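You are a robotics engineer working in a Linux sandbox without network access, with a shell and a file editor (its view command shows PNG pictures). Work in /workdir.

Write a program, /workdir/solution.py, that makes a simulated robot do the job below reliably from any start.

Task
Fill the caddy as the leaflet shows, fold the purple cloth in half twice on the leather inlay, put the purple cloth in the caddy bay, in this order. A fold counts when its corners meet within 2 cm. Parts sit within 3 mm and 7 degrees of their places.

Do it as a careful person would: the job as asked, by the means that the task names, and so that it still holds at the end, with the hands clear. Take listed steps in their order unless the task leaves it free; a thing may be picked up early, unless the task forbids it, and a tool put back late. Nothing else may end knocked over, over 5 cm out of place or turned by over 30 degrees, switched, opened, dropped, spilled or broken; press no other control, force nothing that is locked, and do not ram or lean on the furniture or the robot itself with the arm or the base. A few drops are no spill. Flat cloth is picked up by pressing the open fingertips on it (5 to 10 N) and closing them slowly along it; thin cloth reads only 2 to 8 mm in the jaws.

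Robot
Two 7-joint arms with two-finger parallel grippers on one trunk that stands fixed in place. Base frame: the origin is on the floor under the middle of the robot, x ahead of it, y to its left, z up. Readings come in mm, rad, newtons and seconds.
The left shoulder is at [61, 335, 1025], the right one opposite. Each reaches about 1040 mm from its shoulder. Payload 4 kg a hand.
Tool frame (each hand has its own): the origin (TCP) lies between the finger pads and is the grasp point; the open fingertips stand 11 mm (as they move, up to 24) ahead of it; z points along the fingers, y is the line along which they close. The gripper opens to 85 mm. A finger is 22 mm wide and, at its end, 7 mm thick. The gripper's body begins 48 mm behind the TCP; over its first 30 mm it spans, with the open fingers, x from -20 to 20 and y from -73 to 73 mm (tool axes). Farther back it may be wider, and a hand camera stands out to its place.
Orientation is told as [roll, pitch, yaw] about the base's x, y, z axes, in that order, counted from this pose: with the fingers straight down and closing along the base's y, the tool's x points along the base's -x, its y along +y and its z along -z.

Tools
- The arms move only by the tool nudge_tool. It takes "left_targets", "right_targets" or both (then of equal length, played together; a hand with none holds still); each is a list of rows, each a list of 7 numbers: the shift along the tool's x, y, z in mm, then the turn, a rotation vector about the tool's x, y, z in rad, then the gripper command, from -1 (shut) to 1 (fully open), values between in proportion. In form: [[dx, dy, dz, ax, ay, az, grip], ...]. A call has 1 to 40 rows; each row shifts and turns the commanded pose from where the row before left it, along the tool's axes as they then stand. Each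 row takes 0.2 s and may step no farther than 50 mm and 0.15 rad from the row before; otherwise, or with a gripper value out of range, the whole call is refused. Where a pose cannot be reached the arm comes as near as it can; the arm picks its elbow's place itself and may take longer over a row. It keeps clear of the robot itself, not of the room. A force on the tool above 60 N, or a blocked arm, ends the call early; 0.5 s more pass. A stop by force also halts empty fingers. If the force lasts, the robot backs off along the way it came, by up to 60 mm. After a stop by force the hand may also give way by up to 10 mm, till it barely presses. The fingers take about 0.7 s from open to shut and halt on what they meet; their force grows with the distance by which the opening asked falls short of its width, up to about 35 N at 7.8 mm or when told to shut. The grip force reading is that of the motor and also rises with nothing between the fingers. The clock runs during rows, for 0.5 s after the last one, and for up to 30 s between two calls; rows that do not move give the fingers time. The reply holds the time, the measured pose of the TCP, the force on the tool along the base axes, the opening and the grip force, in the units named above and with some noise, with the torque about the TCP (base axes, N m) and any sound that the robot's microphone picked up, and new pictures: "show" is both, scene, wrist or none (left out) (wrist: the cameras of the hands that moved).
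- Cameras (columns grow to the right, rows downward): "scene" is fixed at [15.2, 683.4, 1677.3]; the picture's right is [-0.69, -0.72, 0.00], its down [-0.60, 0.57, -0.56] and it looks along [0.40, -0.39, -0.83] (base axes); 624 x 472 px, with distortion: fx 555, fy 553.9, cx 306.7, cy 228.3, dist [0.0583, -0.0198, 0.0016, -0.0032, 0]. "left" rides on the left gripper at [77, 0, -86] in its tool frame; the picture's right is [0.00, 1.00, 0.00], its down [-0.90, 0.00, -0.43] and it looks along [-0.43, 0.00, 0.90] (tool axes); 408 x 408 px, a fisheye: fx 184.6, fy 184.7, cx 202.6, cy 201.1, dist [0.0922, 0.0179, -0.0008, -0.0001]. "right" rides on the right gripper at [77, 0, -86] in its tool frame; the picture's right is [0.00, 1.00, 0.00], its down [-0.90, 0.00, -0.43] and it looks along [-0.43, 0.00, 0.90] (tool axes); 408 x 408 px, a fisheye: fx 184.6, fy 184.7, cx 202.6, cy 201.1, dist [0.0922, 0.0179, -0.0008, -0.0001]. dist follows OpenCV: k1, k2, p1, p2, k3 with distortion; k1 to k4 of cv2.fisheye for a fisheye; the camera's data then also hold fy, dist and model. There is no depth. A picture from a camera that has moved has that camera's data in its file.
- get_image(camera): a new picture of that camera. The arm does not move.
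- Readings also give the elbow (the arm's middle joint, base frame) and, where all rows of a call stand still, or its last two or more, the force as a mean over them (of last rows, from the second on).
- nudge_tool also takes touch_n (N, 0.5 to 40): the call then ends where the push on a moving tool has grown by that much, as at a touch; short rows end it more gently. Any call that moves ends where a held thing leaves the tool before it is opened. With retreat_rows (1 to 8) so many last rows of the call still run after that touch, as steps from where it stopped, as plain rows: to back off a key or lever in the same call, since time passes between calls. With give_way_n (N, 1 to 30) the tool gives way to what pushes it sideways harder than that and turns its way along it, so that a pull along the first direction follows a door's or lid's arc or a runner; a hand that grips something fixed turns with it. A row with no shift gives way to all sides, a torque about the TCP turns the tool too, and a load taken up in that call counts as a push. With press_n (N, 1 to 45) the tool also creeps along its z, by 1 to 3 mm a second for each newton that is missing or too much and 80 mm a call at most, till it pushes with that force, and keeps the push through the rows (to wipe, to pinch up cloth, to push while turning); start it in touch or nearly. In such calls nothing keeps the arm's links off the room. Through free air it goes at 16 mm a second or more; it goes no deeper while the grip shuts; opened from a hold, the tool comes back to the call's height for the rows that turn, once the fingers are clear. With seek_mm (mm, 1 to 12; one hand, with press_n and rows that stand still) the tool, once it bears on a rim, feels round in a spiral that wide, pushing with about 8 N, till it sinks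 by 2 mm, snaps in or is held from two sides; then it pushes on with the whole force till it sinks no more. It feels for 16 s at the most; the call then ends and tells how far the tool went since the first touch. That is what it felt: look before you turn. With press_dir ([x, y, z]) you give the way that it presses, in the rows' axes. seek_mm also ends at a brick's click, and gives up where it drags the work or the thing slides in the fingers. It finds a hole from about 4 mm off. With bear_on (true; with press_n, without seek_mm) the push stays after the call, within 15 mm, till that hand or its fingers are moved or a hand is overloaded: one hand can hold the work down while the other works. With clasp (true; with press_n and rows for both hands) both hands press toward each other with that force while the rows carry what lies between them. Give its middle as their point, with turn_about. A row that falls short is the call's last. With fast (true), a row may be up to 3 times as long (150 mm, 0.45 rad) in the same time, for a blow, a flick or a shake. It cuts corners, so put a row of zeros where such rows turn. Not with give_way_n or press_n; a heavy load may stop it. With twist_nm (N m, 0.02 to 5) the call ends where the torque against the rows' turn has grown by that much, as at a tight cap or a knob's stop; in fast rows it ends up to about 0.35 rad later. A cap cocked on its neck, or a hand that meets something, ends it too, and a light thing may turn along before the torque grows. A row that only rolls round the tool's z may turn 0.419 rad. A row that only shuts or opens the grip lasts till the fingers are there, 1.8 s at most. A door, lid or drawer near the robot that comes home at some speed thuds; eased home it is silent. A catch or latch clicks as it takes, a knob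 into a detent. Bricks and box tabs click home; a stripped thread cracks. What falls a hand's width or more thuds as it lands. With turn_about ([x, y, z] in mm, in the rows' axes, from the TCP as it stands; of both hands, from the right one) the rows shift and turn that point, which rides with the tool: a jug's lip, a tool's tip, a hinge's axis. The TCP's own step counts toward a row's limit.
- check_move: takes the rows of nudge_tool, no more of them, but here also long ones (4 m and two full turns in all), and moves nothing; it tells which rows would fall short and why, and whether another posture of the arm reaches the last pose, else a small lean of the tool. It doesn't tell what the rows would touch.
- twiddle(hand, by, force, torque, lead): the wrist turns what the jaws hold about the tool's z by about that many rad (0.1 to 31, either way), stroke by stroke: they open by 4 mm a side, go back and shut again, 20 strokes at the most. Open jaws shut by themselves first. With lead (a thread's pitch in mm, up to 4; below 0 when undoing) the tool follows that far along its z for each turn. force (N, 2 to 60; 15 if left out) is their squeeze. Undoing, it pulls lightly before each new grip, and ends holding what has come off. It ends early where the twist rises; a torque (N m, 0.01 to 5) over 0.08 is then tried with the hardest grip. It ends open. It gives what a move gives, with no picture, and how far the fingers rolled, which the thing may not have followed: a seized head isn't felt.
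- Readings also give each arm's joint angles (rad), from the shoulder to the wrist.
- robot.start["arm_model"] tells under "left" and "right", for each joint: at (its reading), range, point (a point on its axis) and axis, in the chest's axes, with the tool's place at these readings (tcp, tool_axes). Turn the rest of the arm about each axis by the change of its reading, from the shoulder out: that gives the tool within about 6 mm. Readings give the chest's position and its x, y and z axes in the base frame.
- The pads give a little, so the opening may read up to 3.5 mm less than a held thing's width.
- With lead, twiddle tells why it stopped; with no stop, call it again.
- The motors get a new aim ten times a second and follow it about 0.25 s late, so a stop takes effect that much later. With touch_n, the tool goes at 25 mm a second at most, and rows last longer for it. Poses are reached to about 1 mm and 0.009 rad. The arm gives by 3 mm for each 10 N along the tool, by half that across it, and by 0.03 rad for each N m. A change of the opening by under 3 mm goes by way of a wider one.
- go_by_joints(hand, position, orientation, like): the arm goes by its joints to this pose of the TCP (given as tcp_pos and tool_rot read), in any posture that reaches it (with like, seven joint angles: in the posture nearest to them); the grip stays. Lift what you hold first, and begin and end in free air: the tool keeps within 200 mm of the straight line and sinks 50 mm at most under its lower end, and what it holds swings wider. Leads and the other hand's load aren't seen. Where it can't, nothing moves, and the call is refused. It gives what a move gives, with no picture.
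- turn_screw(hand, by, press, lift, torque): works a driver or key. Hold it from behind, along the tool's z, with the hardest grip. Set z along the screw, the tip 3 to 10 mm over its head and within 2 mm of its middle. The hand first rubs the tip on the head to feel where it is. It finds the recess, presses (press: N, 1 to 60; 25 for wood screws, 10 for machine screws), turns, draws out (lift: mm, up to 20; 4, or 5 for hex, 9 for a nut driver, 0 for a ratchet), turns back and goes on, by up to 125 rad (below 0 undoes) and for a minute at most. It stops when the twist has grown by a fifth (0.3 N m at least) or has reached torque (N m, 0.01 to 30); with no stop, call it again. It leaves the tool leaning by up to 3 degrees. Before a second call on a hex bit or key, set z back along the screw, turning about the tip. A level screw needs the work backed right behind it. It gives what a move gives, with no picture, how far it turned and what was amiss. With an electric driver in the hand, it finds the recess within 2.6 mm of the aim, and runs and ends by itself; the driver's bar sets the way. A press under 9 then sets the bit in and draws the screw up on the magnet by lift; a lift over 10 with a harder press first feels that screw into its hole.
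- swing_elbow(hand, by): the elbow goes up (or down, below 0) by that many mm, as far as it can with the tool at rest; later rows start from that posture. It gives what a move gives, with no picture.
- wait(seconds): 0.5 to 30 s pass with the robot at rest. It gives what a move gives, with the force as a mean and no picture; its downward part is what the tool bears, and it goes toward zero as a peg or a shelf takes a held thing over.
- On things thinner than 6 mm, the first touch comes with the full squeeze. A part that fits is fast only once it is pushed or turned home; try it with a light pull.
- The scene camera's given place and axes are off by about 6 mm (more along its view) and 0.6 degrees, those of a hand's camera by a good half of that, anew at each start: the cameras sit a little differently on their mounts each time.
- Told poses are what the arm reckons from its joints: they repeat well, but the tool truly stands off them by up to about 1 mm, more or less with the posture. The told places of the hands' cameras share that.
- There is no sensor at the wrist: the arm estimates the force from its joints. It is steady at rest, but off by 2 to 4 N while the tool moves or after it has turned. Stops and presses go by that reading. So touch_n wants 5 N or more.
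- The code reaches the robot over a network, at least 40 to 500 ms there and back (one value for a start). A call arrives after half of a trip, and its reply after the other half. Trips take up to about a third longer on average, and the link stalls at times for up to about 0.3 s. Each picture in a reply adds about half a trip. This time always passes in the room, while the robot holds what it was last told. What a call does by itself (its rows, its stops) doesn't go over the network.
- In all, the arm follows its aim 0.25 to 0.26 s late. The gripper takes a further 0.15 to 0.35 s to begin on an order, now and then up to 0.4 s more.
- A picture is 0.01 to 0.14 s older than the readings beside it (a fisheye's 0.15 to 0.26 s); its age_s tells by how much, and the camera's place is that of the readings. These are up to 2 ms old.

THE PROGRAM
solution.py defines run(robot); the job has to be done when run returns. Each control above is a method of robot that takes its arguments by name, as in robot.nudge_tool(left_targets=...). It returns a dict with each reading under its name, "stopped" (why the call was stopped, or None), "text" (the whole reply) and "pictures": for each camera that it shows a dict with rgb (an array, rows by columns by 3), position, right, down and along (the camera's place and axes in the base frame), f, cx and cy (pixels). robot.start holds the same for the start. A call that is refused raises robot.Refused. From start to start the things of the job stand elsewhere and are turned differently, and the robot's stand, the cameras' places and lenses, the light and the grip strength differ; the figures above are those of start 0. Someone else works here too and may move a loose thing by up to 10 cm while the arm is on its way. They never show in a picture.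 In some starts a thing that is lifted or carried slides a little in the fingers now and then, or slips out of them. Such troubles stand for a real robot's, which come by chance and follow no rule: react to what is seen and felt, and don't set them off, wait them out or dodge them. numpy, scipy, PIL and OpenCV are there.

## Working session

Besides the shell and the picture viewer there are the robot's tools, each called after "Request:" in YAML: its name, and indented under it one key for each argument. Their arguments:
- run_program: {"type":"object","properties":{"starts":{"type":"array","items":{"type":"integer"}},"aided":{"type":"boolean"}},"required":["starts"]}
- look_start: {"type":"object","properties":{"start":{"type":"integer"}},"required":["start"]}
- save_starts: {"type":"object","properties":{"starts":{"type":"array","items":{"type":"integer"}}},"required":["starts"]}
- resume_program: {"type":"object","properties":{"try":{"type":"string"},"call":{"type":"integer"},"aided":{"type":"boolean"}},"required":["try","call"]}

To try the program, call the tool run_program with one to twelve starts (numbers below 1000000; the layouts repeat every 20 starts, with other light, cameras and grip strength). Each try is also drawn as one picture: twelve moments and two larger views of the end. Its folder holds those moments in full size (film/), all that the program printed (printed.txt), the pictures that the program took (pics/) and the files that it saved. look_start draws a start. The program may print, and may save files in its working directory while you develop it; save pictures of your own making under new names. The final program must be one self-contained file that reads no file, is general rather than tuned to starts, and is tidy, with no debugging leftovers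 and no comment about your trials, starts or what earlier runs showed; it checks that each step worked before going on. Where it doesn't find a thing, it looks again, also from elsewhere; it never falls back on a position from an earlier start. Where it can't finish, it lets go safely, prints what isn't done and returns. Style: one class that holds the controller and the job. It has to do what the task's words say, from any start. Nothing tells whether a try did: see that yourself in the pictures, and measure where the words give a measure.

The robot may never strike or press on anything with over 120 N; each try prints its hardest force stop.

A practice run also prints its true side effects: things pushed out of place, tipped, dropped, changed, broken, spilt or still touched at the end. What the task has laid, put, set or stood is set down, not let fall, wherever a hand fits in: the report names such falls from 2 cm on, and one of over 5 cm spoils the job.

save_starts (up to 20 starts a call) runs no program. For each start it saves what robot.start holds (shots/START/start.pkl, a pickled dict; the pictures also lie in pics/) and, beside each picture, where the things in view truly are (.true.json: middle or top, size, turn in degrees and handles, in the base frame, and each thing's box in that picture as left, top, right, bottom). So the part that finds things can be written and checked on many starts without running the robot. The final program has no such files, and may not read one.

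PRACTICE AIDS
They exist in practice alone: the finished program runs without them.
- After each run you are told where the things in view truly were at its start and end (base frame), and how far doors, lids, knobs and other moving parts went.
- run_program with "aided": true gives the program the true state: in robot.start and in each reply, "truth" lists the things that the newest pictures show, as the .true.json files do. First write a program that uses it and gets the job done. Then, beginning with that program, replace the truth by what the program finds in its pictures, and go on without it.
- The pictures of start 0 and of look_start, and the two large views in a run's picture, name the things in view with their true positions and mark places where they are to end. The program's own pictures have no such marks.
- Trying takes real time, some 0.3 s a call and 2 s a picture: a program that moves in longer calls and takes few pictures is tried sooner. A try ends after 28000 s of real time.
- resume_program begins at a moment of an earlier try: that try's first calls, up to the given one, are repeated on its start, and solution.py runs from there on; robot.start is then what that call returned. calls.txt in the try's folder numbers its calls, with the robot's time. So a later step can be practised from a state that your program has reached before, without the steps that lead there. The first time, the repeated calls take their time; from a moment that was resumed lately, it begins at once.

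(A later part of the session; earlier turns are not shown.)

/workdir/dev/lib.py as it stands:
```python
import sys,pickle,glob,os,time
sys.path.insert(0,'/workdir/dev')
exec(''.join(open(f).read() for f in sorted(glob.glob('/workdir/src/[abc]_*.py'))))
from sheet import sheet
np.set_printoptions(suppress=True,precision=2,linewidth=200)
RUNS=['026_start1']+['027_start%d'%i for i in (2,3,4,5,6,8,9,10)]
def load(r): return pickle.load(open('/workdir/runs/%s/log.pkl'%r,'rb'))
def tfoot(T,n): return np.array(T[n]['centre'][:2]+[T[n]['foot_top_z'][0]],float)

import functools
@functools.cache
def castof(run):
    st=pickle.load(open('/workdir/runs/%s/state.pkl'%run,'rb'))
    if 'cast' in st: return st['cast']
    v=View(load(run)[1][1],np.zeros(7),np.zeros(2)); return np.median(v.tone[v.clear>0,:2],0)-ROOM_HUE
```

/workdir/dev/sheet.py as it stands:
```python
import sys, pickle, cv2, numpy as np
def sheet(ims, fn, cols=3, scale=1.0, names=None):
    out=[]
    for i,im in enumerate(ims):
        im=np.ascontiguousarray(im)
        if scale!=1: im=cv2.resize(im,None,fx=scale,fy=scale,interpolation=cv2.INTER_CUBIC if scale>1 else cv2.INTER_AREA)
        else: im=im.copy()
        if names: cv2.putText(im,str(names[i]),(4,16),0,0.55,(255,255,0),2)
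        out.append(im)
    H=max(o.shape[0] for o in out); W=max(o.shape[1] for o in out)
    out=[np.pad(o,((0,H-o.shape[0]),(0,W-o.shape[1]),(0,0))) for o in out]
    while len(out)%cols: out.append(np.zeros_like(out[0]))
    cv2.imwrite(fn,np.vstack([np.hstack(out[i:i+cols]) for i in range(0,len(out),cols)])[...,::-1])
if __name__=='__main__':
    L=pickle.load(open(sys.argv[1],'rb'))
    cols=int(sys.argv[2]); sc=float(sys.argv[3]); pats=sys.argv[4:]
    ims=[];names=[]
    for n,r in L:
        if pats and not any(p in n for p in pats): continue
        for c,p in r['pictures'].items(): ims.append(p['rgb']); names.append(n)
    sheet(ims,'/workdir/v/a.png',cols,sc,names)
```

```bash
cd /workdir; cat src/c_xcloth.py src/d_ctl.py
```

```text
# ---------------------------------------------------------------- the cloth

def find_cloth(view, middle, z):
    """The outline of the largest purple patch at the height z, or None without one."""
    grid = level_grid(np.r_[middle[:2], z], 320, 1.0)
    purple = (np.nan_to_num(seen_at([view], 'purple', grid)) > 0.5).astype(np.uint8)
    patches, _ = cv2.findContours(cv2.morphologyEx(purple, cv2.MORPH_OPEN, np.ones((3, 3))),
                                  cv2.RETR_EXTERNAL, cv2.CHAIN_APPROX_NONE)
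    patch = max(patches, key=cv2.contourArea, default=None)
    if patch is None or cv2.contourArea(patch) < 2500:
        return None
    border = grid[patch[:, 0, 1], patch[:, 0, 0]]
    yaw = cv2.minAreaRect(border[:, :2].astype(np.float32))[2]
    outward = border @ yawed(yaw) @ CORNERS.T
    weights = np.exp((outward - outward.max(0)) / 1.5)
    return Outline((weights / weights.sum(0)).T @ border, border, cv2.contourArea(patch))


def cloth_axis(cloth, near):
    """The direction of the cloth's sides that is nearest to an azimuth."""
    sides = cloth.corners - np.roll(cloth.corners, 1, 0)
    direction = azimuth((norm(sides)[:, None] ** 2 * toward(4 * azimuth(sides))).sum(0)) / 4
    return near + wrap(direction - near, 90)


def cloth_size(cloth, direction):
    """Its extent along a direction and across it."""
    return np.ptp(cloth.border @ yawed(direction), axis=0)[:2]


def pinch_points(cloth, fold):
    """Each hand's point on the line that halves the cloth's open sides at a right angle."""
    corners = cloth.corners[(cloth.corners @ toward(cloth_axis(cloth, fold.start[2]) - 90)).argsort()]
    sides = np.array([pair[(pair @ toward(fold.start[2])).argsort()] for pair in (corners[:2], corners[2:])])
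    back, front = np.average(sides, 0, [fold.pinches[hand].open_side for hand in HANDS])
    axes = yawed(azimuth(front - back) + fold.skew)
    middle = (front + back) / 2 + fold.shift * axes[:, 0]
    border = (cloth.border - middle) @ axes
    across = border[abs(border[:, 0]) < 22, 1]
    edges = {side: across[side * across > side * across.mean()].mean() for side in (1, -1)}
    return {hand: middle + (edges[side] - side * fold.pinches[hand].inset) * axes[:, 1]
            for hand, side in zip(HANDS, (1, -1))}


def has_moved(cloth, view):
    """Whether the outline fits the picture no better where it is than a little way off."""
    shifts = np.vstack([np.zeros(3), 12 * toward(np.arange(0, 360, 45)), 20 * toward(np.arange(0, 360, 30))])
    border = cloth.border[::4] + shifts[:, None]
    outward = 5 * unit(cloth.border[::4] - cloth.corners.mean(0))
    edge = seen_at([view], 'purple', border - outward) - seen_at([view], 'purple', border + outward)
    fits = np.nansum(edge * (norm(border - view.place) < 300), 1)
    return fits[0] < fits[1:].max() + 5


def side_middle(view, pick, across):
    """How far ahead of the pinched line the middle of the cloth lies, in a band beside one hand."""
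    ahead = np.arange(-150.0, 151)
    band = np.array([placed(pick, np.outer(ahead, [1, 0, 0]) + [0, across - np.sign(across) * inward, -2])
                     for inward in (20, 25, 30)])
    blueness = np.nan_to_num(seen_at([view], 'blueness', band), nan=-0.3).mean(0)
    rise = np.convolve(blueness, [1, 1, 1, 0, -1, -1, -1], 'same') * (abs(abs(ahead) - 112) < 33)
    return (ahead[(rise * (ahead < 0)).argmax()] + ahead[(rise * (ahead > 0)).argmin()]) / 2


class CaddyJob:
    """The controller of both arms and the job that they do."""

    def __init__(self, robot):
        self.robot = robot
        self.reply = robot.start
        chest, chest_axes = np.array(self.reply['chest position']), np.array(self.reply['chest axes'])
        self.shoulder, self.aim, self.opening = {}, {}, {}
        for hand in HANDS:
            model = robot.start['arm_model'][hand]
            self.shoulder[hand] = chest + np.array(model['point'][1]) @ chest_axes
            self.opening[hand] = FULL_OPENING
            spin = np.sign(np.dot(model['axis'][6], -np.array(model['tool_axes'][2])))
            heading = self.bearing(hand, self.reply[hand + '_tcp_pos'])
            heading += spin * np.degrees(self.reply[hand + '_joint angles'][6])
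            self.aim[hand] = np.r_[0, 0, 0, heading, 0, 0]
            self.aim[hand] = self.pose(hand)
        self.mount, self.cast = np.zeros(7), np.zeros(2)
        self.inlay = self.caddy = self.leaflet = self.leaflet_points = self.held = self.cloth = None
        self.waiting = list(PARTS)  # the parts that are not in the caddy yet
        self.seen = {}  # where they were last seen

    # ------------------------------------------------------------ controller

    def bearing(self, hand, point):
        return azimuth(np.asarray(point, float)[:3] - self.shoulder[hand])

    def facing(self, hand, point, heading):
        """The heading, counted so that turning to it keeps the last joint off its end."""
        bearing = self.bearing(hand, point)
        return bearing + wrap(heading - bearing)

    def pose(self, hand):
        axes = Rotation.from_euler('xyz', self.reply[hand + '_tool_rot']).as_matrix() @ yawed(180)
        heading, roll, dip = Rotation.from_matrix(axes).as_euler('ZXY', degrees=True)
        heading = self.aim[hand][3] + wrap(heading - self.aim[hand][3])
        return np.r_[self.reply[hand + '_tcp_pos'], heading, -dip, roll]

    def width(self, hand):
        return self.reply[hand + '_grip_width']

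    def rows(self, paths, step, turn=0.14):
        """The rows that lead the hands together through their poses (each with or without an opening)."""
        rows = {hand: [] for hand in paths}
        at = {hand: np.r_[self.aim[hand], self.opening[hand]] for hand in paths}
        for goals in zip(*paths.values()):
            goals = {hand: np.r_[goal, at[hand][6]][:7] for hand, goal in zip(paths, goals)}
            count = max(max(norm(goals[h][:3] - at[h][:3]) / step,
                            np.radians(abs(goals[h][3:6] - at[h][3:6]).sum()) / turn) for h in paths)
            for hand, goal in goals.items():
                poses = np.linspace(at[hand], goal, max(1, int(np.ceil(count))) + 1)
                axes = tool_axes(poses)
                shifts = np.einsum('ni,nij->nj', np.diff(poses[:, :3], axis=0), axes[:-1])
                turns = Rotation.from_matrix(axes[:-1].transpose(0, 2, 1) @ axes[1:]).as_rotvec()
                grip = float(np.clip(2 * goal[6] / FULL_OPENING - 1, -1, 1))
                rows[hand] += [[*map(float, s), *map(float, t), grip] for s, t in zip(shifts, turns)]
            at = goals
        return rows, at

    def move(self, paths, step=45.0, rest=0, **options):
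        """Plays the paths; tells whether they were played to their end."""
        rows, ends = self.rows(paths, step)
        for hand in paths:
            rows[hand] += [[0.0] * 6 + rows[hand][-1][6:]] * rest
        for first in range(0, len(rows[hand]), 40):
            targets = {hand + '_targets': rows[hand][first:first + 40] for hand in paths}
            self.reply = self.robot.nudge_tool(**targets, **options)
            whole = not self.reply['stopped'] and 'out of reach' not in self.reply['text']
            if not whole:
                break
        for hand, end in ends.items():
            self.aim[hand], self.opening[hand] = end[:6], end[6]
            error = self.pose(hand) - end[:6]
            settled = whole and 'press_n' not in options and norm(error[:3]) < 3
            self.aim[hand] = end[:6] + error * (0.5 if settled else 1.0)
        return whole

    def in_reach(self, paths):
        rows, _ = self.rows(paths, 150, 0.4)
        return 'short' not in self.robot.check_move(**{hand + '_targets': rows[hand] for hand in paths})['text']

    def go(self, hand, *poses, **options):
        """Leads a hand through free air."""
        if not self.move({hand: poses}, **options):
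            raise Trouble(f"the {hand} hand did not get there: {self.reply['stopped'] or 'out of reach'}")

    def feel(self, hand, pose, force=8):
        """Leads a hand gently toward a pose; tells whether it touched something on the way."""
        return not self.move({hand: [pose]}, step=10, touch_n=force)

    def settle(self, goals, within=0.4):
        """Trims the hands until they read their goals."""
        for _ in range(3):
            if all(norm(self.pose(hand)[:3] - goal[:3]) < within for hand, goal in goals.items()):
                break
            self.move({hand: [goal] for hand, goal in goals.items()}, rest=1)

    def set_jaws(self, hands, opening, rest=3, **options):
        return self.move({hand: [np.r_[self.aim[hand], opening]] for hand in hands}, rest=rest, **options)

    def awkwardness(self, hand, poses, opening, obstacles, room=20.0):
        """For each pose, a cost of the arm's strain and of a tight fit; 10 and more means that it won't do."""
        strain = np.maximum(arm_strain(self.shoulder[hand], poses),
                            1 + (wrist_of(poses)[:, 1] - self.inlay[1] - SIDE_ROOM) / 60)
        clearance = hand_clearance(poses, opening, obstacles)
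        return strain + strain ** 2 + 2.5 * np.maximum(0, 1 - clearance / room) + 10 * (strain > 1) + 10 * (clearance < 1)

    def lift_elbow(self, hand):
        """Swings an elbow that stands out sideways up again, to keep it off the walls."""
        sideways = unit(np.cross(UP, wrist_of(self.aim[hand]) - self.shoulder[hand]))
        if abs((self.reply[hand + '_elbow'] - self.shoulder[hand]) @ sideways) > 110:
            self.reply = self.robot.swing_elbow(hand=hand, by=250)

    def travel(self, hand, goal, step=45.0):
        """Leads a hand over the parts and round the leaflet to a pose."""
        start = self.aim[hand]
        first, last = (raised(pose, max(0, CLEAR_Z - 15 - pose[2])) for pose in (start, goal[:6]))
        middle = (first + last) / 2
        if self.leaflet is not None:
            def cost(back):
                via = middle - [back, 0, 0, 0, 0, 0]
                poses = np.vstack([np.linspace(first, via, 8), np.linspace(via, last, 8)])
                return self.awkwardness(hand, poses, FULL_OPENING, self.leaflet_points, 50).mean() + abs(back) / 900
            middle[0] -= min((0, 50, 100, 160, 220, -60, -120), key=cost)
        if first[2] > start[2] + 5:
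            self.go(hand, first, step=step)
        self.lift_elbow(hand)
        self.go(hand, np.r_[middle, goal[6:]], last, goal[:6], step=step)

    def ease_arm(self, hand, pose):
        """Takes a free hand to a pose in the open and gives its arm an easy posture."""
        self.travel(hand, pose)
        here = self.reply[hand + '_tcp_pos'], self.reply[hand + '_tool_rot']
        if abs(np.subtract(self.reply[hand + '_joint angles'], EASY_JOINTS))[[2, 4, 5]].max() > 0.6:
            self.reply = self.robot.go_by_joints(hand=hand, position=here[0], orientation=here[1], like=EASY_JOINTS)
            self.aim[hand] = self.pose(hand)

    def look(self, pose=None):
        """What the left hand's camera sees, from a pose or from where it is."""
        if pose is not None:
            self.travel('left', np.asarray(pose, float))
        self.move({'left': [self.aim['left']]}, show='wrist')
        return View(self.reply, self.mount, self.cast)
```

```bash
cd /workdir; cat src/e_parts.py
```

```text
    # ------------------------------------------------------------ finding things

    def survey(self):
        """Finds the inlay, the leaflet and the caddy from high up, and calibrates the camera on the caddy."""
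        self.move({hand: [raised(self.aim[hand], HOME[hand][2] - self.aim[hand][2])] for hand in HANDS})
        for hand in reversed(HANDS):
            self.ease_arm(hand, HOME[hand])
        view, views = self.look([450, 170, 1060, -10, 25, 0]), []
        self.cast = np.median(view.tone[view.clear > 0, :2], 0) - ROOM_HUE
        for stations in (((450, 170), (420, -90), (450, 430)), ((380, 480), (560, 400), (580, 150), (520, -60))):
            views += [self.look([x, y, 1060, self.bearing('left', [x, y, 0]) / 2, 25, 0]) for x, y in stations]
            found = [find_inlay(views), find_leaflet(views),
                     find_caddy(views, PARTS, WORK_MIDDLE, WORK_HALF, np.arange(0, 360, 3.0))]
            if min(score for _, score in found) > 0.35:
                break
        else:
            raise Trouble('the inlay, the leaflet or the caddy is not in sight')
        self.inlay, self.leaflet, self.caddy = (spot for spot, _ in found)
        self.leaflet_points = leaflet_points(self.leaflet)
        holes = placed(self.caddy, [96, 0, 0])
        views += [self.look(camera_over(holes + [0, aside, 0], CLEAR_Z, [heading, tilt, 0]))
                  for aside, heading, tilt in ((-30, -70, 0), (0, 0, 10), (30, 70, 0))]
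        self.find_holes(views[-2])
        for _ in range(2):
            self.caddy, self.mount, _ = fit_caddy(views[-3:] + views[:3:2], self.caddy, PARTS, self.mount)
        for view in views:
            view.remount(self.mount)
        self.inlay, self.leaflet = find_inlay(views)[0], find_leaflet(views[:-3])[0]
        self.leaflet_points = leaflet_points(self.leaflet)

    def find_holes(self, view):
        """Finds the caddy anew, near where it was, and fits it to its free holes."""
        for back in (0, 60, 120):
            if back:
                view = self.look(camera_over(placed(self.caddy, [90 - back, 0, 0]), CLEAR_Z + back, [0, 15, 0]))
            spot, score = find_caddy([view], self.waiting, self.caddy, 130, self.caddy[3] + np.arange(-45, 46, 2.0))
            if score > 0.25:
                self.caddy = spot
                if self.waiting:
                    self.caddy = fit_caddy([view], spot, self.waiting)[0]
                return
        raise Trouble('the caddy is not in sight')

    def hole(self, part):
        return placed(self.caddy, [*part.hole[:2], 0])

    def on_table(self, points):
        """Which points lie where a loose part may be: on the table or in the bay, and not under the leaflet."""
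        on_leaflet, on_caddy = ((points - spot[:3]) @ yawed(spot[3]) for spot in (self.leaflet, self.caddy))
        return ((points[..., 0] > self.inlay[0] - INLAY_SIDE / 2 - 35)
                & ((on_leaflet[..., 0] < -5) | (abs(on_leaflet[..., 1]) > LEAFLET_WIDTH / 2))
                & ((abs(on_caddy[..., :2]) > CADDY_SIZE / 2 + 6).any(-1)
                   | (abs(on_caddy[..., :2] - BAY_MIDDLE) < BAY_SIZE / 2 - 7).all(-1)))

    def search(self, views, parts, grid):
        """Notes where the parts are, standing or else lying, so that no two share a place."""
        for part in parts:
            self.seen.pop(part, None)
        for lying in (False, True):
            missing = [part for part in parts if part not in self.seen or self.seen[part].score < 0.4]
            allowed = self.on_table(grid)
            for other in set(self.seen) - set(missing):
                allowed &= norm((grid - middle_of(other, self.seen[other]))[..., :2]) > other.width / 2 + 5
            found = [(part, self.seen.pop(part)) for part in missing if part in self.seen]
            found += [(part, sighting) for part in missing for sighting in sightings(views, part, grid, allowed, lying)]
            for part, sighting in sorted(found, key=lambda pair: -pair[1].score):
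                taken = any(norm((middle_of(other, there) - middle_of(part, sighting))[:2]) < 22
                            for other, there in self.seen.items())
                if sighting.score > 0.17 and part not in self.seen and not taken:
                    self.seen[part] = sighting

    def scan(self, thorough=False):
        """Looks over the table for all the waiting parts, and once more from elsewhere if one is missing."""
        grid = level_grid(WORK_MIDDLE + 2 * UP, WORK_HALF, 4.0)
        views, (x, y) = [], self.inlay[:2]
        rounds = ([(-140, -30), (-140, -200), (-140, -370), (70, -370), (70, -200), (70, -30)],
                  [(40, 150), (-40, 300), (-140, 150), (-40, -110), (-40, -450), (170, -300)])
        for stations in rounds:
            for ahead, aside in stations:
                point = np.array([max(x + ahead, 300), y + aside, CLEAR_Z + 50])
                poses = poses_at(point, [self.bearing('left', point) * 0.6], range(0, 60, 10))
                costs = self.awkwardness('left', poses, FULL_OPENING, self.leaflet_points, 50)
                best = (costs + abs(poses[:, 4] - 20 * (ahead > 0)) / 100).argmin()
                if costs[best] < 10:
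                    views.append(self.look(poses[best]))
            self.search(views, self.waiting, grid)
            if sum(seen.score > 0.35 for seen in self.seen.values()) == len(self.waiting) and not thorough:
                break

    def obstacles(self, but):
        """Points on the leaflet and on all the parts but one."""
        loose = [hull_points(part, seen.foot, seen.axis) for part, seen in self.seen.items() if part != but]
        stowed = [hull_points(part, self.hole(part) - HOLE_DEPTH * UP) for part in PARTS if part not in self.waiting]
        return np.vstack([self.leaflet_points, *loose, *stowed])

    def station(self, point, side):
        """An easy pose from which the camera sees a point from its left (1) or its right (-1)."""
        bearing = self.bearing('left', point)
        choices = np.array(list(product((120, 90, 60), (0, -40, 40, -80, 80), range(-20, 60, 10))))
        poses = np.array([camera_over(point + 85 * toward(bearing + side * around), CLEAR_Z, [bearing + turn, tilt, 0])
                          for around, turn, tilt in choices])
        costs = self.awkwardness('left', poses, FULL_OPENING, self.leaflet_points, 40)
        return poses[(costs + abs(choices - [120, 0, 0]) @ [1 / 60, 1 / 110, 1 / 150]).argmin()]

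    def locate(self, part):
        """Looks at a part closely from two sides; gives those views."""
        for _ in range(3):
            if part not in self.seen:
                break
            middle = middle_of(part, self.seen[part])
            views = [self.look(self.station(middle, side)) for side in (1, -1)]
            self.seen[part] = fit_part(views, part, *self.seen[part][:2], 10.0)
            if self.seen[part].score < 0.22:
                self.search(views, [part], level_grid(np.r_[middle[:2], TABLE_Z + 2], 130, 4.0))
            if part in self.seen and norm(middle_of(part, self.seen[part]) - middle) < 20:
                return views
        raise Trouble(f'the {part.name} is not where it was')

    # ------------------------------------------------------------ filling the caddy

    def best_hold(self, part, poses, opening, extra=0.0):
        """The easiest of the poses at which the fingers may come down round a part or leave it."""
        obstacles = self.obstacles(part)
        costs = np.max([self.awkwardness('left', raised(poses, up), opening, obstacles) for up in (0, 30, 70)], 0)
        best = (costs + extra).argmin()
        if costs[best] >= 10:
            raise Trouble(f'there is no room for the hand at the {part.name}')
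        return poses[best]

    def check_hold(self, part):
        if abs(self.width('left') - part.width + 1) > 3.5:
            raise Trouble(f'the {part.name} is not in the fingers')

    def grasp_pose(self, part, opening):
        seen = self.seen[part]
        if seen.axis[2] < 0.5:
            return self.best_hold(part, self.lying_grasps(part, seen), opening)
        headings = self.bearing('left', seen.foot) + np.arange(-120, 121, 15)
        poses = poses_at(seen.foot + part.grip_at * UP, headings, range(0, 70, 10))
        poses[:, 2] += poses[:, 4] / 12
        return self.best_hold(part, poses, opening, poses[:, 4] / 40 + abs(poses[:, 3] - headings.mean() / 2) / 200)

    def grasp(self, part):
        """Takes a part and lifts it, after a last look from right above it."""
        opening = min(part.width + 24, FULL_OPENING)
        for leeway in (3.5, 8):
            views = self.locate(part)
            seen, goal = self.seen[part], self.grasp_pose(part, opening)
            self.travel('left', np.r_[raised(goal, CLEAR_Z - 15 - goal[2]), opening])
            views.append(self.look())
            check = fit_part(views[-1:], part, seen.foot, seen.axis)
            if check.score > 0.4 / leeway and norm((check.foot - seen.foot)[:2]) < leeway:
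                break
        else:
            raise Trouble(f'the {part.name} has moved')
        self.seen[part] = fit_part(views, part, seen.foot, seen.axis, 3.0)
        goal[:2] += (middle_of(part, self.seen[part]) - middle_of(part, seen))[:2]
        if self.feel('left', goal, 6) and self.pose('left')[2] > goal[2] + 4:
            raise Trouble(f'the fingers met something at the {part.name}')
        self.settle({'left': goal})
        self.set_jaws(['left'], 0, rest=4)
        self.check_hold(part)
        seen, offset = self.seen[part], self.pose('left')[:3] - self.seen[part].foot
        turn = 90 * np.sign(seen.axis @ toward(goal[3])) * (seen.axis[2] < 0.5)
        forward = toward(goal[3]) if turn == 0 else -np.sign(turn) * UP
        self.held = Hold(part, goal[4] + turn, offset @ forward, offset @ seen.axis)
        self.go('left', raised(goal, self.carry_height() - goal[2]), step=25)
        self.check_hold(part)

    def lying_grasps(self, part, seen):
        """Grasps from which a quarter turn of the wrist stands a lying part up."""
        point, poses = seen.foot + seen.axis * (part.height - 18), []
        for turn, tilts in ((0, (-25, -15)), (180, (55, 65))):
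            for tilt in tilts:
                angles = [self.facing('left', point, azimuth(seen.axis) + turn), tilt, 0]
                lowest = tips_at(np.r_[point[:2], seen.foot[2] - part.width / 2 + 3], angles, part.width)
                poses.append(lowest if lowest[2] > point[2] else np.r_[point, angles])
        return np.array(poses)

    def carry_height(self):
        return max(CLEAR_Z - 15, TABLE_Z + 95 + self.held.up)

    def holding_at(self, foot, headings):
        """The poses that hold the part upright with its foot at a point."""
        poses = poses_at(foot + self.held.up * UP, headings, [self.held.tilt])
        poses[:, :3] += self.held.ahead * toward(poses[:, 3])
        return poses

    def release(self):
        """Opens the fingers a little and draws them up and off the part."""
        part, self.held = self.held.part, None
        self.set_jaws(['left'], part.width + 9)
        pose = self.aim['left']
        self.go('left', raised(pose, 40), np.r_[raised(pose, CLEAR_Z - pose[2]), FULL_OPENING], step=25)

    def set_down(self):
        """Stands the held part on a free place of the inlay."""
        part = self.held.part
        feet = placed(self.inlay, level_grid(np.zeros(3), 120, 60).reshape(-1, 3))
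        feet = feet[norm((feet[:, None] - self.obstacles(part))[..., :2]).min(1) > 60]
        poses = np.vstack([self.holding_at(foot, self.bearing('left', foot) + np.arange(-120, 121, 30)) for foot in feet])
        away = norm((poses - self.aim['left'])[:, :2]) / 1500 + abs(poses[:, 3] - self.aim['left'][3]) / 400
        goal = self.best_hold(part, poses, FULL_OPENING, away + norm((poses[:, :3] - self.inlay[:3])[:, :2]) / 400)
        self.travel('left', raised(goal, self.carry_height() - goal[2]), step=30)
        self.go('left', raised(goal, 15), step=20)
        self.feel('left', raised(goal, -15), 6)
        self.seen[part] = Sighting(np.r_[goal[:2], TABLE_Z], UP, 1.0, 0.0)
        self.release()

    def insert(self):
        """Sinks the held part into its hole; tells whether it went in."""
        part = self.held.part
        headings = self.bearing('left', self.hole(part)) + np.arange(-105, 106, 15)
        poses = self.holding_at(self.hole(part) - HOLE_DEPTH * UP, headings)
        angles = self.best_hold(part, poses, part.width + 9, abs(headings - self.aim['left'][3]) / 300)[3:]
        for _ in range(3):
            behind = self.hole(part) - (77 + angles[1] / 2) * toward(angles[0])
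            self.travel('left', np.r_[behind[:2], self.carry_height(), angles], step=30)
            view = self.look()
            self.check_hold(part)
            spot, _, share = fit_caddy([view], self.caddy, [part])
            if share > 0.6 and norm(spot[:2] - self.caddy[:2]) < 3:
                break
            self.find_holes(view)
        else:
            raise Trouble(f'the hole of the {part.name} is not clear')
        self.caddy = spot
        rim = self.holding_at(self.hole(part), angles[:1])[0]
        self.go('left', raised(rim, self.carry_height() - rim[2]), raised(rim, 10), step=20)
        self.settle({'left': raised(rim, 10)})
        self.feel('left', raised(rim, -HOLE_DEPTH - 8))
        if self.pose('left')[2] > rim[2] - 15:
            down = [float(x) for x in -UP @ tool_axes(rim)]
            self.move({'left': [self.aim['left']]}, rest=2, press_n=10, seek_mm=6, press_dir=down)
        self.check_hold(part)
        if self.pose('left')[2] > rim[2] - 12:
            self.go('left', raised(rim, self.carry_height() - rim[2]), step=20)
            return False
        self.release()
        return True

    def check_caddy(self):
        """Puts each part whose hole shows empty back among the waiting ones."""
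        view = self.look(camera_over(placed(self.caddy, [20, 0, 0]), CLEAR_Z + 30, [0, 15, 0]))
        self.waiting = [part for part in PARTS if fit_caddy([view], self.caddy, [part])[2] > 0.85]
        if self.waiting:
            raise Trouble(f'the {self.waiting[0].name} is not in its hole')

    def stow(self, part):
        """One go at bringing a part into its hole. A part that lies or is held askew is stood up for the next go."""
        self.grasp(part)
        if not -10 < self.held.tilt < 45 or not self.insert():
            self.set_down()
            return
        self.waiting.remove(part)
        del self.seen[part]

    def recover(self):
        """Frees the left hand after trouble: what it still holds is set down."""
        if self.held and self.width('left') > self.held.part.width - 5:
            self.set_down()
        self.held, pose = None, self.aim['left']
        self.set_jaws(['left'], min(FULL_OPENING, self.width('left') + 12))
        self.move({'left': [raised(pose, max(0, CLEAR_Z - pose[2]))]}, step=25)
        self.set_jaws(['left'], FULL_OPENING)
        self.ease_arm('left', HOME['left'])

    def fill_caddy(self):
        self.scan()
        troubles = 0
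        for _ in range(4 * len(PARTS)):
            try:
                if not self.waiting:
                    return self.check_caddy()
                self.stow(self.waiting[0])
                if self.reply['left_joint angles'][5] < 0.2:
                    self.ease_arm('left', HOME['left'])
            except Trouble as trouble:
                troubles += 1
                print(f'Looking again: {trouble}.')
                self.recover()
                if troubles == 8:
                    break
                self.scan(thorough=troubles > 2)
        raise Trouble('not all parts went in')
```

```bash
cd /workdir; cat dev/wrap.py; cat dev/m27.py; cat dev/dg.sh; cat dev/p1.py; cat dev/pick.py
```

```text
# ======== development wrapper
import pickle, traceback, inspect
np.set_printoptions(suppress=True, precision=1, linewidth=250)
NOTES=open('notes.txt','w'); LOG=[]; T={}; JOB=[None]; SNAP={}; STATE=None; N0=0
def freeze(j):
    d={k:v for k,v in j.__dict__.items() if k not in('robot','reply','leaflet_points')}
    d['seen']={PARTS.index(p):tuple(v) for p,v in j.seen.items()}; d['waiting']=[PARTS.index(p) for p in j.waiting]
    d['held']=j.held and (PARTS.index(j.held.part),*j.held[1:])
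    d['cloth']=j.cloth and tuple(j.cloth)
    return pickle.dumps(d)
def thaw(j,b):
    import base64
    d=pickle.loads(base64.b64decode(b)); d.pop('leaflet_points',None)
    d['seen']={PARTS[i]:Sighting(*v) for i,v in d.get('seen',{}).items()}; d['waiting']=[PARTS[i] for i in d.get('waiting',[])]
    d['held']=d.get('held') and Hold(PARTS[d['held'][0]],*d['held'][1:])
    d['cloth']=d.get('cloth') and Outline(*d['cloth'])
    j.__dict__.update(d)
    if j.leaflet is not None: j.leaflet_points=leaflet_points(j.leaflet)
    for h in HANDS: j.aim[h]=j.pose(h)
def say(*a): print(*a, file=NOTES, flush=True)
def tfoot(n): return np.array(T[n]['centre'][:2]+[T[n]['foot_top_z'][0]],float)
class Spy:
    def __init__(s,r): s.r=r; s.start=r.start; s.Refused=r.Refused; s.n=0; s.far=0; s.farn=0; s.was=set(); s.note(r.start,'start')
    def note(s,rep,name):
        j=JOB[0]; held=j.held.part.name if j and j.held else None
        for t in rep.get('truth',[]):
            o=T.get(t['name'])
            if o and 'centre' in t and t['name']!=held and t['name'] not in s.was and 'cloth' not in t['name'] and norm(np.array(t['centre'])-o['centre'])>3: say('   MOVED',s.n,rep['t'],t['name'],o['centre'],t['centre'],o.get('yaw'),t.get('yaw'),'tilt',t.get('tilt'),'tcp',rep['left_tcp_pos'])
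            T[t['name']]=t
            if t['name']!=held: s.was.discard(t['name'])
        if held: s.was.add(held)
        if rep.get('pictures') and name!='start':
            st=[f.function for f in inspect.stack()[2:7]]
            r={k:v for k,v in rep.items() if k!='truth'}; r['T']=dict(T); r['n']=s.n; r['held']=held
            LOG.append(('/'.join(x for x in st if x not in('look','f','<listcomp>','g'))[:40],r))
    def __getattr__(s,name):
        def f(**k):
            j=JOB[0]
            if j: SNAP[s.n]=freeze(j)
            s.n+=1
            rep=getattr(s.r,name)(**k)
            if name!='check_move':
                if (rep['stopped'] and 'touch_n' not in k) or ('out of reach' in rep['text'] and name!='swing_elbow'): say('   STOP',s.n,rep['t'],name,(rep['stopped'] or rep['text'][-300:])[:200],rep['left_tcp_pos'])
                if name=='go_by_joints': say('   joints',k['hand'],s.n,rep[k['hand']+'_joint angles'])
                for l in rep['text'].split('\n'):
                    if 'sound' in l or 'heard' in l: say('   SOUND',s.n,l[:150])
                s.note(rep,name)
                if j and j.inlay is not None and rep['left_elbow'][1]-j.inlay[1]>s.far: s.far=rep['left_elbow'][1]-j.inlay[1]; s.farn=s.n
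            return rep
        return f
def spy(name,after):
    old=getattr(CaddyJob,name)
    def g(self,*a,**k):
        try: out=old(self,*a,**k)
        except Trouble as e: say('   TROUBLE in',name,self.robot.n,e); raise
        try: after(self,out,*a,**k)
        except Exception as e: say('   (spy',name,repr(e),')')
        return out
    setattr(CaddyJob,name,g)
def _scan(j,o,**k): say('scan',j.robot.n,' '.join('%s %.2f%s e%.0f'%(p.name[:3],s.score,'L'*int(s.axis[2]<.5),norm((middle_of(p,s)-T[p.name]['centre'])[:2]) if p.name in T else -1) for p,s in j.seen.items()))
def _grasp(j,o,p):
    s=j.seen[p]; say(p.name[:6],j.robot.n,'t%.0f'%j.reply['t'],'score %.2f %.1f'%(s.score,s.contrast),'err',(middle_of(p,s)-T[p.name]['centre']) if p.name in T else '','pose',j.aim['left'][3:5],'hold',np.array(j.held[1:]),'w',j.width('left'),'q',np.array(j.reply['left_joint angles'])[[2,4,5,6]])
spy('scan',_scan); spy('grasp',_grasp)
spy('survey',lambda j,o:say('survey',j.robot.n,j.inlay,j.leaflet,j.caddy,np.round(j.mount*[1,1,1,10,10,10,100],1)))
spy('insert',lambda j,o:say('      in',o,j.robot.n,j.aim['left'][3:5],j.caddy))
spy('set_down',lambda j,o:say('      set down',j.robot.n,j.aim['left']))
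spy('find_holes',lambda j,o,v:say('   find_holes',j.robot.n,j.caddy))
def run(robot):
    j=JOB[0]=CaddyJob(Spy(robot))
    if STATE:
        import base64
        j.which=int(np.argmin([norm(pickle.loads(base64.b64decode(b))['aim']['left'][:3]-robot.start['left_tcp_pos']) for b,n in STATE])); w=j.which
        thaw(j,STATE[w][0]); j.robot.n=STATE[w][1]; j.which=w
    try: main(j)
    except Exception: say(traceback.format_exc()); print(traceback.format_exc()[-100:])
    say('end',j.robot.n,j.reply['t'],'elbow',j.robot.far,j.robot.farn)
    st={k:v for k,v in j.__dict__.items() if k not in('robot','reply','seen','waiting','held','cloth')}
    SNAP[j.robot.n]=freeze(j); pickle.dump(SNAP,open('snap.pkl','wb')); pickle.dump(st,open('state.pkl','wb')); pickle.dump(LOG,open('log.pkl','wb'))

def tcorners(): return np.array(T['purple cloth']['own_corners'])
def spread(C): return max(norm(a-b) for a in C for b in C)
def pairs(C): return np.array([norm(C[i]-C[k]) for i in range(4) for k in range(i)])
def ftips(j): return {h:(j.pose(h)[:3]+tip_length(0)*tool_axes(j.pose(h))[:,2]) for h in HANDS}
def cstate(j):
    C=tcorners(); o=j.cloth
    if norm(C[0]-C[3])>150 and norm(C[0]-C[1])>150: return 'flat %s'%C.mean(0)[:2]
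    if norm(C[0]-C[1])>150:
        D=C@yawed(azimuth(C[0]+C[3]-C[1]-C[2])-90); return 'strip top-bottom L %s R %s len %.0f at %s'%((D[3]-D[0]).round().astype(int),(D[2]-D[1]).round().astype(int),norm(C[3]-C[2]),C.mean(0)[:2].round())
    C=C[np.argsort([1,2,3,0])] if 0 else C[[3,0,1,2]]
    D=(C-C.mean(0))@yawed(cloth_axis(o,-95)); return 'SPREAD %.0f (c3 c0 c1 c2) along %s across %s z %s'%(spread(C),D[:,0].round().astype(int),D[:,1].round().astype(int),(C[:,2]-740).astype(int))
spy('look_at_cloth',lambda j,o,*a:say('cloth',j.robot.n,'size',cloth_size(o,cloth_axis(o,0)).round().astype(int),cstate(j)))
spy('plan_lay',lambda j,o,*a:say('  lay',j.robot.n,o[0,[0,1,3]],'lean',[g.lean for g in a[2].values()],'half %.0f'%a[2]['left'].across))
RUB0=CaddyJob.rub
def _rub(j,o,op,f):
    if f>6 and len(op)==2: pk(j,'pinched')
    elif f>6: say('  rub',j.robot.n,'w',[j.width(h) for h in op])
spy('rub',_rub)
def _pm(j,o,ahead,aside,*a,**k):
    way=cloth_axis(j.cloth,-95); B=(j.cloth.border-j.cloth.corners.mean(0))@yawed(way)-[ahead,aside,0]; y=B[abs(B[:,0])<12,1]
    say('  pinch_middle',o,ahead,aside,a,'edges %.1f %.1f'%(y[y>0].mean(),y[y<0].mean()))
spy('pinch_middle',_pm)
def peek(j,tag,m,way,hands=('left',)):
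    j.move({h:[j.aim[h]] for h in hands},show='wrist'); C=tcorners()
    say('  ',tag,'w',[j.width(h) for h in hands],((C-np.r_[m[:2],740])@yawed(way)).round().astype(int).tolist(),'spread %.0f'%spread(C))
def pk(j,tag,hands=HANDS):
    j.move({h:[j.aim[h]] for h in hands},show='wrist'); C=tcorners(); t=ftips(j)
    way=azimuth(t['left']-t['right'])-90; D=(C-t['right'])@yawed(way)
    say('  pk',tag,j.robot.n,'w',j.width('left'),j.width('right'),'along',D[:,0].round().astype(int),'across',D[:,1].round().astype(int),'z',(C[:,2]-740).astype(int))

spy('tip_ridge',lambda j,o,*a:say('  tip_ridge',j.robot.n,a[2],'w',j.width('left')))
HM0=has_moved
def has_moved(c,v):
    o=HM0(c,v)
    if o: say('  has_moved!',JOB[0].robot.n,c.corners.mean(0),tcorners().mean(0))
    return o
def layout():
    c=T['purple cloth']['centre'][:2]; return int(np.argmin([norm(np.subtract(c,x)) for x in LAYOUTS]))
LAYOUTS=[[504.0, 230.0], [422.0, 228.0], [503.0, 75.0], [521.0, 229.0], [546.0, 206.0], [580.0, 127.0], [472.0, 251.0], [583.0, 235.0], [422.0, 228.0], [394.0, 142.0], [580.0, 118.0], [494.0, 92.0], [434.0, 97.0], [572.0, 129.0], [583.0, 237.0], [571.0, 279.0], [465.0, 148.0], [622.0, 128.0], [566.0, 131.0], [427.0, 141.0]]
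def index(j): return int(np.argmin(norm(np.array(PRINTS)-j.robot.start['pictures']['scene']['position'])))
def quick(j):
    j.survey()
    for _ in range(4):
        j.seen={p:Sighting(tfoot(p.name),UP,1.0,0.0) for p in j.waiting}
        try:
            for p in [p for p in j.waiting if tfoot(p.name)[1]-j.inlay[1]>-200]: j.stow(p)
            break
        except Trouble: j.recover(); j.look([450,0,1060,0,25,0])
    j.look_at_cloth()
def hp(j,tag,hands=('right',)):
    j.move({h:[j.aim[h]] for h in hands},show='wrist'); C=tcorners()[[3,0,1,2]]; t=ftips(j)
    way=azimuth(t['left']-t['right'])-90; D=(C-t['right'])@yawed(way)
    say('   ',tag,j.robot.n,'w',j.width('left'),j.width('right'),'al',D[:,0].round().astype(int),'ac',D[:,1].round().astype(int),'z',(C[:,2]-740).astype(int))
def cp(j,tag):
    j.move({'left':[j.aim['left']]},show='wrist'); C=tcorners()[[3,0,1,2]]; D=(C-ftips(j)['left'])@yawed(j.aim['left'][3])
    say('   ',tag,j.robot.n,'w',j.width('left'),'al',D[:,0].round().astype(int),'ac',D[:,1].round().astype(int),'z',D[:,2].round().astype(int))
PRINTS= [[297.7, -591.6, 1414.7], [155.2, 216.2, 1815.6], [42.5, -885.1, 1531.8], [189.6, -529.1, 1478.9], [161.8, -795.9, 1706.2], [245.5, -443.6, 1585.2], [38.9, -776.4, 1689.5], [46.1, -22.3, 1760.1], [180.7, -496.2, 1515.9], [246.9, -530.3, 1491.7], [-64.0, -1052.0, 1962.7], [-141.8, -1073.3, 1901.2]]
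def lay(self, fold, grips, lay):
    two=fold.cameras>0
    pick, half = self.pinched_line(fold, self.fingertips())
    grips = {hand: grip._replace(across=np.sign(grip.across) * (half - 0.5)) for hand, grip in grips.items()}
    self.move(self.grip_paths(grips, self.lift_spots(pick, lay)), step=15, rest=2); hp(self,'hang')
    self.move(self.grip_paths(grips, lay[1:]), step=15)
    if not two: hp(self,'laid')
    self.set_jaws(HANDS, 24)
    slant = max(0.77,np.sin(np.radians(lay[-1, 4]))) * toward(lay[-1, 3])
    for ahead, up in ((32, 25), (52, 70)):
        spot = lay[-1] + [*(ahead * slant + up * UP), 0, -up * lay[-1, 4] / 250]
        self.leave({hand: poses[0] for hand, poses in self.grip_paths(grips, spot).items()}, step=12)
def carry_cloth(self, ahead, aside):
    heading = self.aim['left'][3]
    heading += wrap(self.caddy[3] - heading, 90)
    bay = np.r_[placed(self.caddy, [*BAY_MIDDLE, -HOLE_DEPTH]),heading]
    path = [tips_at(placed(bay, [ahead, aside+a, z]), [heading, 0, 0]) for a,z in ((-58,125),(-58,85),(-54,62),(4,18),(0,11))]
    cp(self,'c0'); self.lift_hands(['left'], 130)
    self.go('left', path[0], step=20, rest=2)
    self.go('left', *path[1:3], step=12); cp(self,'c62')
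    self.go('left', *path[3:], step=10); cp(self,'cdown')
    self.spread_out()
CaddyJob.carry_cloth=carry_cloth; CaddyJob.lay=lay
def scaled(f,W):
    k=(125-W/2)/103; path=np.array(f.path,float); path[:,0]*=k; path[:-1,1]*=k; return path
def main(j):
    global CARRY_GRIPS
    i=index(j); W=(80,62)[i%2]; A=(15,15,10)[i%3]; say('VARIANT',i,W,A)
    CARRY_GRIPS=((10,A),(10,A-4),(10,A+2))
    quick(j)
    old=CaddyJob.has_cloth; CaddyJob.has_cloth=lambda s,h,least=0.7,most=14: old(s,h,least,most)
    j.fold_cloth(FOLDS[0]._replace(pinches={h:Pinch(True,11,W,10) for h in HANDS},path=scaled(FOLDS[0],W),leeway=None))
    j.fold_cloth(FOLDS[1]._replace(pinches={'left':Pinch(False,12,80,10),'right':Pinch(True,13,80,10)},path=scaled(FOLDS[1],80)))
    CaddyJob.has_cloth=old
    j.stow_cloth()
#!/bin/bash
# digest of the cloth notes of a run number, in variant order
for R in $(for R in /workdir/runs/$1_*; do echo "$(grep -m1 VARIANT $R/notes.txt | awk '{print $2}') $R"; done | sort -n | awk '{print $NF}'); do echo "== ${R##*start} $(grep -m1 VARIANT $R/notes.txt | cut -c9-)"; grep -E "${2:-TROUBLE|STOP|SOUND|^cloth|^    [a-z]|pk |tip_r|Error|spy}" $R/notes.txt | grep -vE "held thing left|flat|^      " | sed -E 's/\(c3 c0 c1 c2\) //; s/ +/ /g; s/\[ /[/g; s/top-bottom //; s/ len .*//; s/along/al/; s/across/ac/' | cut -c1-130; done
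import re
def sub(f,a,b):
    s=open('/workdir/src/'+f).read(); assert s.count(a)==1,(f,a,s.count(a)); open('/workdir/src/'+f,'w').write(s.replace(a,b))
def between(f,a,b,new):
    s=open('/workdir/src/'+f).read(); i=s.index(a); k=s.index(b,i); open('/workdir/src/'+f,'w').write(s[:i]+new+s[k:])
# pick.py cols scale run:n,n,... -> v/a.png
import sys,pickle
sys.path.insert(0,'/workdir/dev')
from sheet import sheet
ims=[];names=[]
for a in sys.argv[3:]:
    run,ns=a.split(':'); ns=[int(x) for x in ns.split(',')]
    for t,r in pickle.load(open('/workdir/runs/%s/log.pkl'%run,'rb')):
        if r['n'] in ns:
            for c,p in r['pictures'].items(): ims.append(p['rgb']); names.append('%s %d %s'%(run[-3:],r['n'],c[0]))
sheet(ims,'/workdir/v/a.png',int(sys.argv[1]),float(sys.argv[2]),names)
```

```bash
cd /workdir; cat dev/m26.py; ./dev/dg.sh 084 '^cloth|pinched|laid' | head -70
```

```text
def lay(self, fold, grips, lay):
    pick, half = self.pinched_line(fold, self.fingertips())
    grips = {hand: grip._replace(across=np.sign(grip.across) * (half - 0.5)) for hand, grip in grips.items()}
    self.move(self.grip_paths(grips, [pick+[0,0,12,0,0],pick+[0,0,45,0,0]]), step=15); hp(self,'up45')
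    self.move(self.grip_paths(grips, self.lift_spots(pick, lay)[1:]), step=15, rest=2); hp(self,'hang')
    self.move(self.grip_paths(grips, lay[1:]), step=15); hp(self,'laid')
    self.set_jaws(HANDS, 24)
    slant = np.sin(np.radians(lay[-1, 4])) * toward(lay[-1, 3])
    for ahead, up in ((32, 25), (52, 70)):
        spot = lay[-1] + [*(ahead * slant + up * UP), 0, -up * lay[-1, 4] / 250]
        self.leave({hand: poses[0] for hand, poses in self.grip_paths(grips, spot).items()}, step=12)
def carry_cloth(self, ahead, aside):
    heading = self.aim['left'][3]
    heading += wrap(self.caddy[3] - heading, 90)
    bay = placed(self.caddy, [*BAY_MIDDLE, -HOLE_DEPTH])
    goal = tips_at(placed(np.r_[bay, heading], [ahead, aside, 11]), [heading, 0, 0])
    cp(self,'c0'); self.lift_hands(['left'], 130)
    self.go('left', np.r_[goal[:2], self.aim['left'][2], goal[3:]], step=20, rest=2)
    self.go('left', raised(goal,35), step=12); cp(self,'c35')
    self.go('left', goal, step=12); cp(self,'cdown')
    self.spread_out()
CaddyJob.carry_cloth=carry_cloth
def main(j):
    global FOLDS
    i=index(j); W,IR,LEAN=[(44,-4.5,0),(60,13,10),(80,13,10)][i%3]; say('VARIANT',i,W,IR,LEAN)
    quick(j); j.fold_cloth(FOLDS[0])
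    k=(125-W/2)/103; path=np.array(FOLDS[1].path,float); path[:,0]*=k; path[:-1,1]*=k
    f=FOLDS[1]._replace(pinches={'left':Pinch(False,12,W,10),'right':Pinch(True,IR,W,LEAN)},path=path)
    CaddyJob.lay=lay
    old=CaddyJob.has_cloth; CaddyJob.has_cloth=lambda s,h,least=0.7,most=14: old(s,h,least,most)
    j.fold_cloth(f); CaddyJob.has_cloth=old
    j.stow_cloth()
== 306 0 44 -4.5 0
 pk pinched 55 w 2.1 2.1 al [-107 -106 112 105] ac [243 -7 -8 241] z [1 1 1 2]
cloth 67 size [129 259] strip L [9 -2 -1] R [4 -1 0]
== 326 1 60 13 10
 pk pinched 54 w 2.0 4.0 al [-112 -104 112 104] ac [241 -8 -6 243] z [1 1 1 2]
cloth 66 size [129 258] strip L [9 -2 -1] R [3 -1 0]
== 346 2 80 13 10
 pk pinched 54 w 2.1 3.6 al [-111 -105 112 105] ac [242 -7 -6 243] z [1 1 1 2]
cloth 66 size [130 257] strip L [9 -2 -1] R [3 -1 0]
== 366 3 44 -4.5 0
 pk pinched 57 w 2.3 2.3 al [-109 -105 112 105] ac [244 -6 -6 243] z [1 1 1 2]
cloth 69 size [129 258] strip L [8 -3 -1] R [3 -2 0]
== 386 4 60 13 10
 pk pinched 57 w 2.1 6.7 al [-112 -100 116 102] ac [242 -8 -4 245] z [1 1 1 2]
cloth 69 size [143 259] strip L [15 13 -1] R [-33 15 0]
== 406 5 80 13 10
 pk pinched 55 w 1.9 1.9 al [-108 -107 111 105] ac [243 -7 -7 242] z [1 1 1 2]
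cloth 67 size [130 258] strip L [9 -3 -1] R [4 -3 0]
== 301 6 44 -4.5 0
 pk pinched 76 w 2.0 2.4 al [-98 -69 110 106] ac [232 -16 -12 238] z [1 6 1 2]
 pk pinched 98 w 2.0 2.8 al [-107 -95 104 107] ac [246 -5 -17 232] z [1 1 1 2]
cloth 110 size [127 255] strip L [6 -8 -1] R [-7 -7 -1]
 pk pinched 121 w 4.4 2.0 al [-115 102 106 -106] ac [10 22 14 13] z [2 2 1 1]
 laid 127 w 2.4 1.6 al [-104 -109 -95 -104] ac [4 16 12 15] z [1 4 1 1]
cloth 136 size [128 136] SPREAD 16 al [-1 -6 8 -1] ac [-8 4 0 4] z [1 4 1 1]
cloth 154 size [121 128] SPREAD 48 al [-5 -9 19 -4] ac [-14 -5 28 -10] z [6 8 5 6]
== 321 7 60 13 10
 pk pinched 74 w 1.9 1.9 al [-108 -106 112 104] ac [244 -6 -7 242] z [1 1 1 2]
cloth 86 size [129 257] strip L [8 -2 -1] R [5 -3 0]
 pk pinched 99 w 2.9 3.1 al [-95 90 95 -93] ac [-16 -23 -18 -9] z [2 1 1 1]
 laid 105 w 2.9 3.1 al [-94 -92 -88 -104] ac [-11 -19 -23 -5] z [2 3 1 2]
cloth 114 size [132 135] SPREAD 23 al [1 2 6 -8] ac [4 -5 -9 10] z [2 3 1 2]
cloth 135 size [105 131] SPREAD 44 al [1 -3 8 -6] ac [9 -24 -6 20] z [6 6 6 6]
cloth 141 size [115 132] SPREAD 51 al [3 -4 8 -6] ac [11 -29 -4 22] z [6 6 6 5]
cloth 147 size [118 132] SPREAD 50 al [2 -4 8 -6] ac [11 -29 -4 22] z [6 6 6 6]
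== 341 8 80 13 10
 pk pinched 75 w 2.4 2.0 al [-110 -106 111 104] ac [243 -7 -7 242] z [1 1 1 2]
cloth 87 size [130 257] strip L [9 -3 -1] R [3 -3 0]
 pk pinched 100 w 2.8 3.6 al [-93 91 91 -88] ac [-11 -10 -7 -5] z [2 1 1 1]
 laid 106 w 2.8 3.2 al [-93 -94 -83 -94] ac [-4 -6 -9 -4] z [3 4 1 1]
cloth 115 size [130 134] SPREAD 13 al [-2 -3 8 -4] ac [3 -2 -3 2] z [3 4 1 1]
cloth 132 size [128 129] SPREAD 12 al [-3 -3 8 -2] ac [2 0 -1 -2] z [7 8 6 7]
== 312 9 44 -4.5 0
 pk pinched 77 w 2.0 2.0 al [-111 -104 111 105] ac [240 -10 -9 240] z [1 1 1 2]
cloth 89 size [129 253] strip L [7 -4 -1] R [5 -3 0]
 pk pinched 102 w 2.0 2.4 al [-116 104 107 -109] ac [14 3 8 18] z [2 2 1 1]
 laid 108 w 2.0 2.0 al [-89 -90 -88 -104] ac [10 -3 -5 11] z [3 3 1 3]
cloth 117 size [131 135] SPREAD 23 al [4 2 5 -10] ac [6 -6 -9 8] z [3 4 1 1]
cloth 139 size [116 126] SPREAD 58 al [0 -5 16 -11] ac [-20 -26 27 19] z [6 7 5 6]
cloth 145 size [123 127] SPREAD 58 al [1 -3 15 -13] ac [-20 -28 27 21] z [6 8 5 6]
== 332 10 60 13 10
 pk pinched 88 w 2.5 2.1 al [-101 -103 112 98] ac [245 -4 -7 241] z [1 1 1 2]
cloth 100 size [125 256] strip L [54 -42 0] R [7 0 -1]
 pk pinched 112 w 3.2 2.9 al [-92 92 92 -76] ac [-28 -15 -10 35] z [1 2 1 2]
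 laid 118 w 2.9 2.9 al [-106 -94 -88 -94] ac [29 -28 -16 -4] z [1 1 1 2]
cloth 126 size [136 134] SPREAD 58 al [-9 1 7 1] ac [34 -24 -11 1] z [1 1 1 2]
cloth 146 size [122 130] SPREAD 59 al [-3 -3 10 -3] ac [35 -23 -15 4] z [16 7 6 6]
== 352 11 80 13 10
 pk pinched 78 w 2.0 2.0 al [-110 -104 111 105] ac [240 -10 -10 240] z [1 1 1 2]
cloth 90 size [129 254] strip L [7 -2 -1] R [3 -2 0]
 pk pinched 103 w 9.5 3.2 al [-94 90 90 -91] ac [-11 -13 -10 -4] z [2 2 1 1]
 laid 109 w 2.8 3.2 al [-93 -94 -87 -88] ac [-2 -9 -5 -9] z [2 3 1 2]
cloth 117 size [129 127] SPREAD 9 al [-2 -3 3 2] ac [4 -3 2 -3] z [2 4 1 2]
cloth 139 size [119 129] SPREAD 9 al [-1 -4 2 3] ac [-1 3 1 -3] z [7 9 6 6]
```

```bash
cd /workdir; ls runs | tail -40 | tr '\n' ' '; cat runs/082_start253/calls.txt | tail -8 | cut -c1-200; cat runs/082_start253/printed.txt; cat dev/t31.py
```

```text
081_start228 081_start229 081_start230 081_start231 082_start241 082_start242 082_start243 082_start248 082_start252 082_start253 082_start254 082_start255 082_start256 082_start257 082_start258 082_start259 084_start301 084_start306 084_start312 084_start321 084_start326 084_start332 084_start341 084_start346 084_start352 084_start366 084_start386 084_start406 086_start301 086_start321 086_start341 086_start361 086_start381 086_start401 086_start421 086_start441 086_start461 086_start481 086_start501 086_start521 20 53.6 s nudge_tool
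21 56.5 s nudge_tool
22 57.4 s nudge_tool
23 62.0 s nudge_tool
24 62.9 s nudge_tool
25 64.2 s swing_elbow
26 65.8 s nudge_tool
27 66.6 s nudge_tool
Stopped: the left hand did not get there: out of reach. Not done: fill the caddy; find the cloth; fold the cloth once; fold it again; put it in the bay.
import json
exec(open('/workdir/dev/lib.py').read())
exec(''.join(open(f).read() for f in sorted(glob.glob('/workdir/src/[def]_*.py'))))
for i in range(20):
    st=pickle.load(open('/workdir/shots/%d/start.pkl'%i,'rb')); T={}
    for f in glob.glob('/workdir/shots/%d/**/*.true.json'%i,recursive=True):
        d=json.load(open(f)); d=d if isinstance(d,list) else d.get('things',d)
        for t in d: T[t['name']]=t
    j=CaddyJob(SimpleNamespace(start=st)); t=T['leather inlay']; j.inlay=np.r_[t.get('top',t.get('centre'))[:2],740,0]
    l=T.get('silver care set leaflet')
    j.leaflet=np.r_[(np.r_[l['centre'][:2],740]-67*toward(l['yaw']+90)),l['yaw']+90] if l else np.r_[j.inlay[:3]+[250,0,0],0]
    j.leaflet_points=leaflet_points(j.leaflet); j.caddy=np.r_[j.inlay[:2]+[-5,290],767.5,0]
    j.seen={p:Sighting(np.r_[T[p.name]['centre'][:2],T[p.name]['foot_top_z'][0]],UP,1,1) for p in PARTS if p.name in T}
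    out=[]
    for p in list(j.seen):
        m=middle_of(p,j.seen[p]); P=[j.station(m,s) for s in (1,-1)]
        c=[j.awkwardness('left',x[None],85,j.leaflet_points,40)[0] for x in P]
        try: g=j.grasp_pose(p,min(p.width+24,85)); gs=arm_strain(j.shoulder['left'],[g,raised(g,855-g[2])]).max(); gt=g[4]
        except Trouble as e: gs=gt=99
        if max(c)>0.6 or gs>0.6 or gt>30: out.append('%s@%s st %.1f %.1f grasp %.1f tilt %d'%(p.name[:5],m[:2].astype(int),*c,gs,gt))
        j.waiting.remove(p); del j.seen[p]
    print(i,len(T),out)
```

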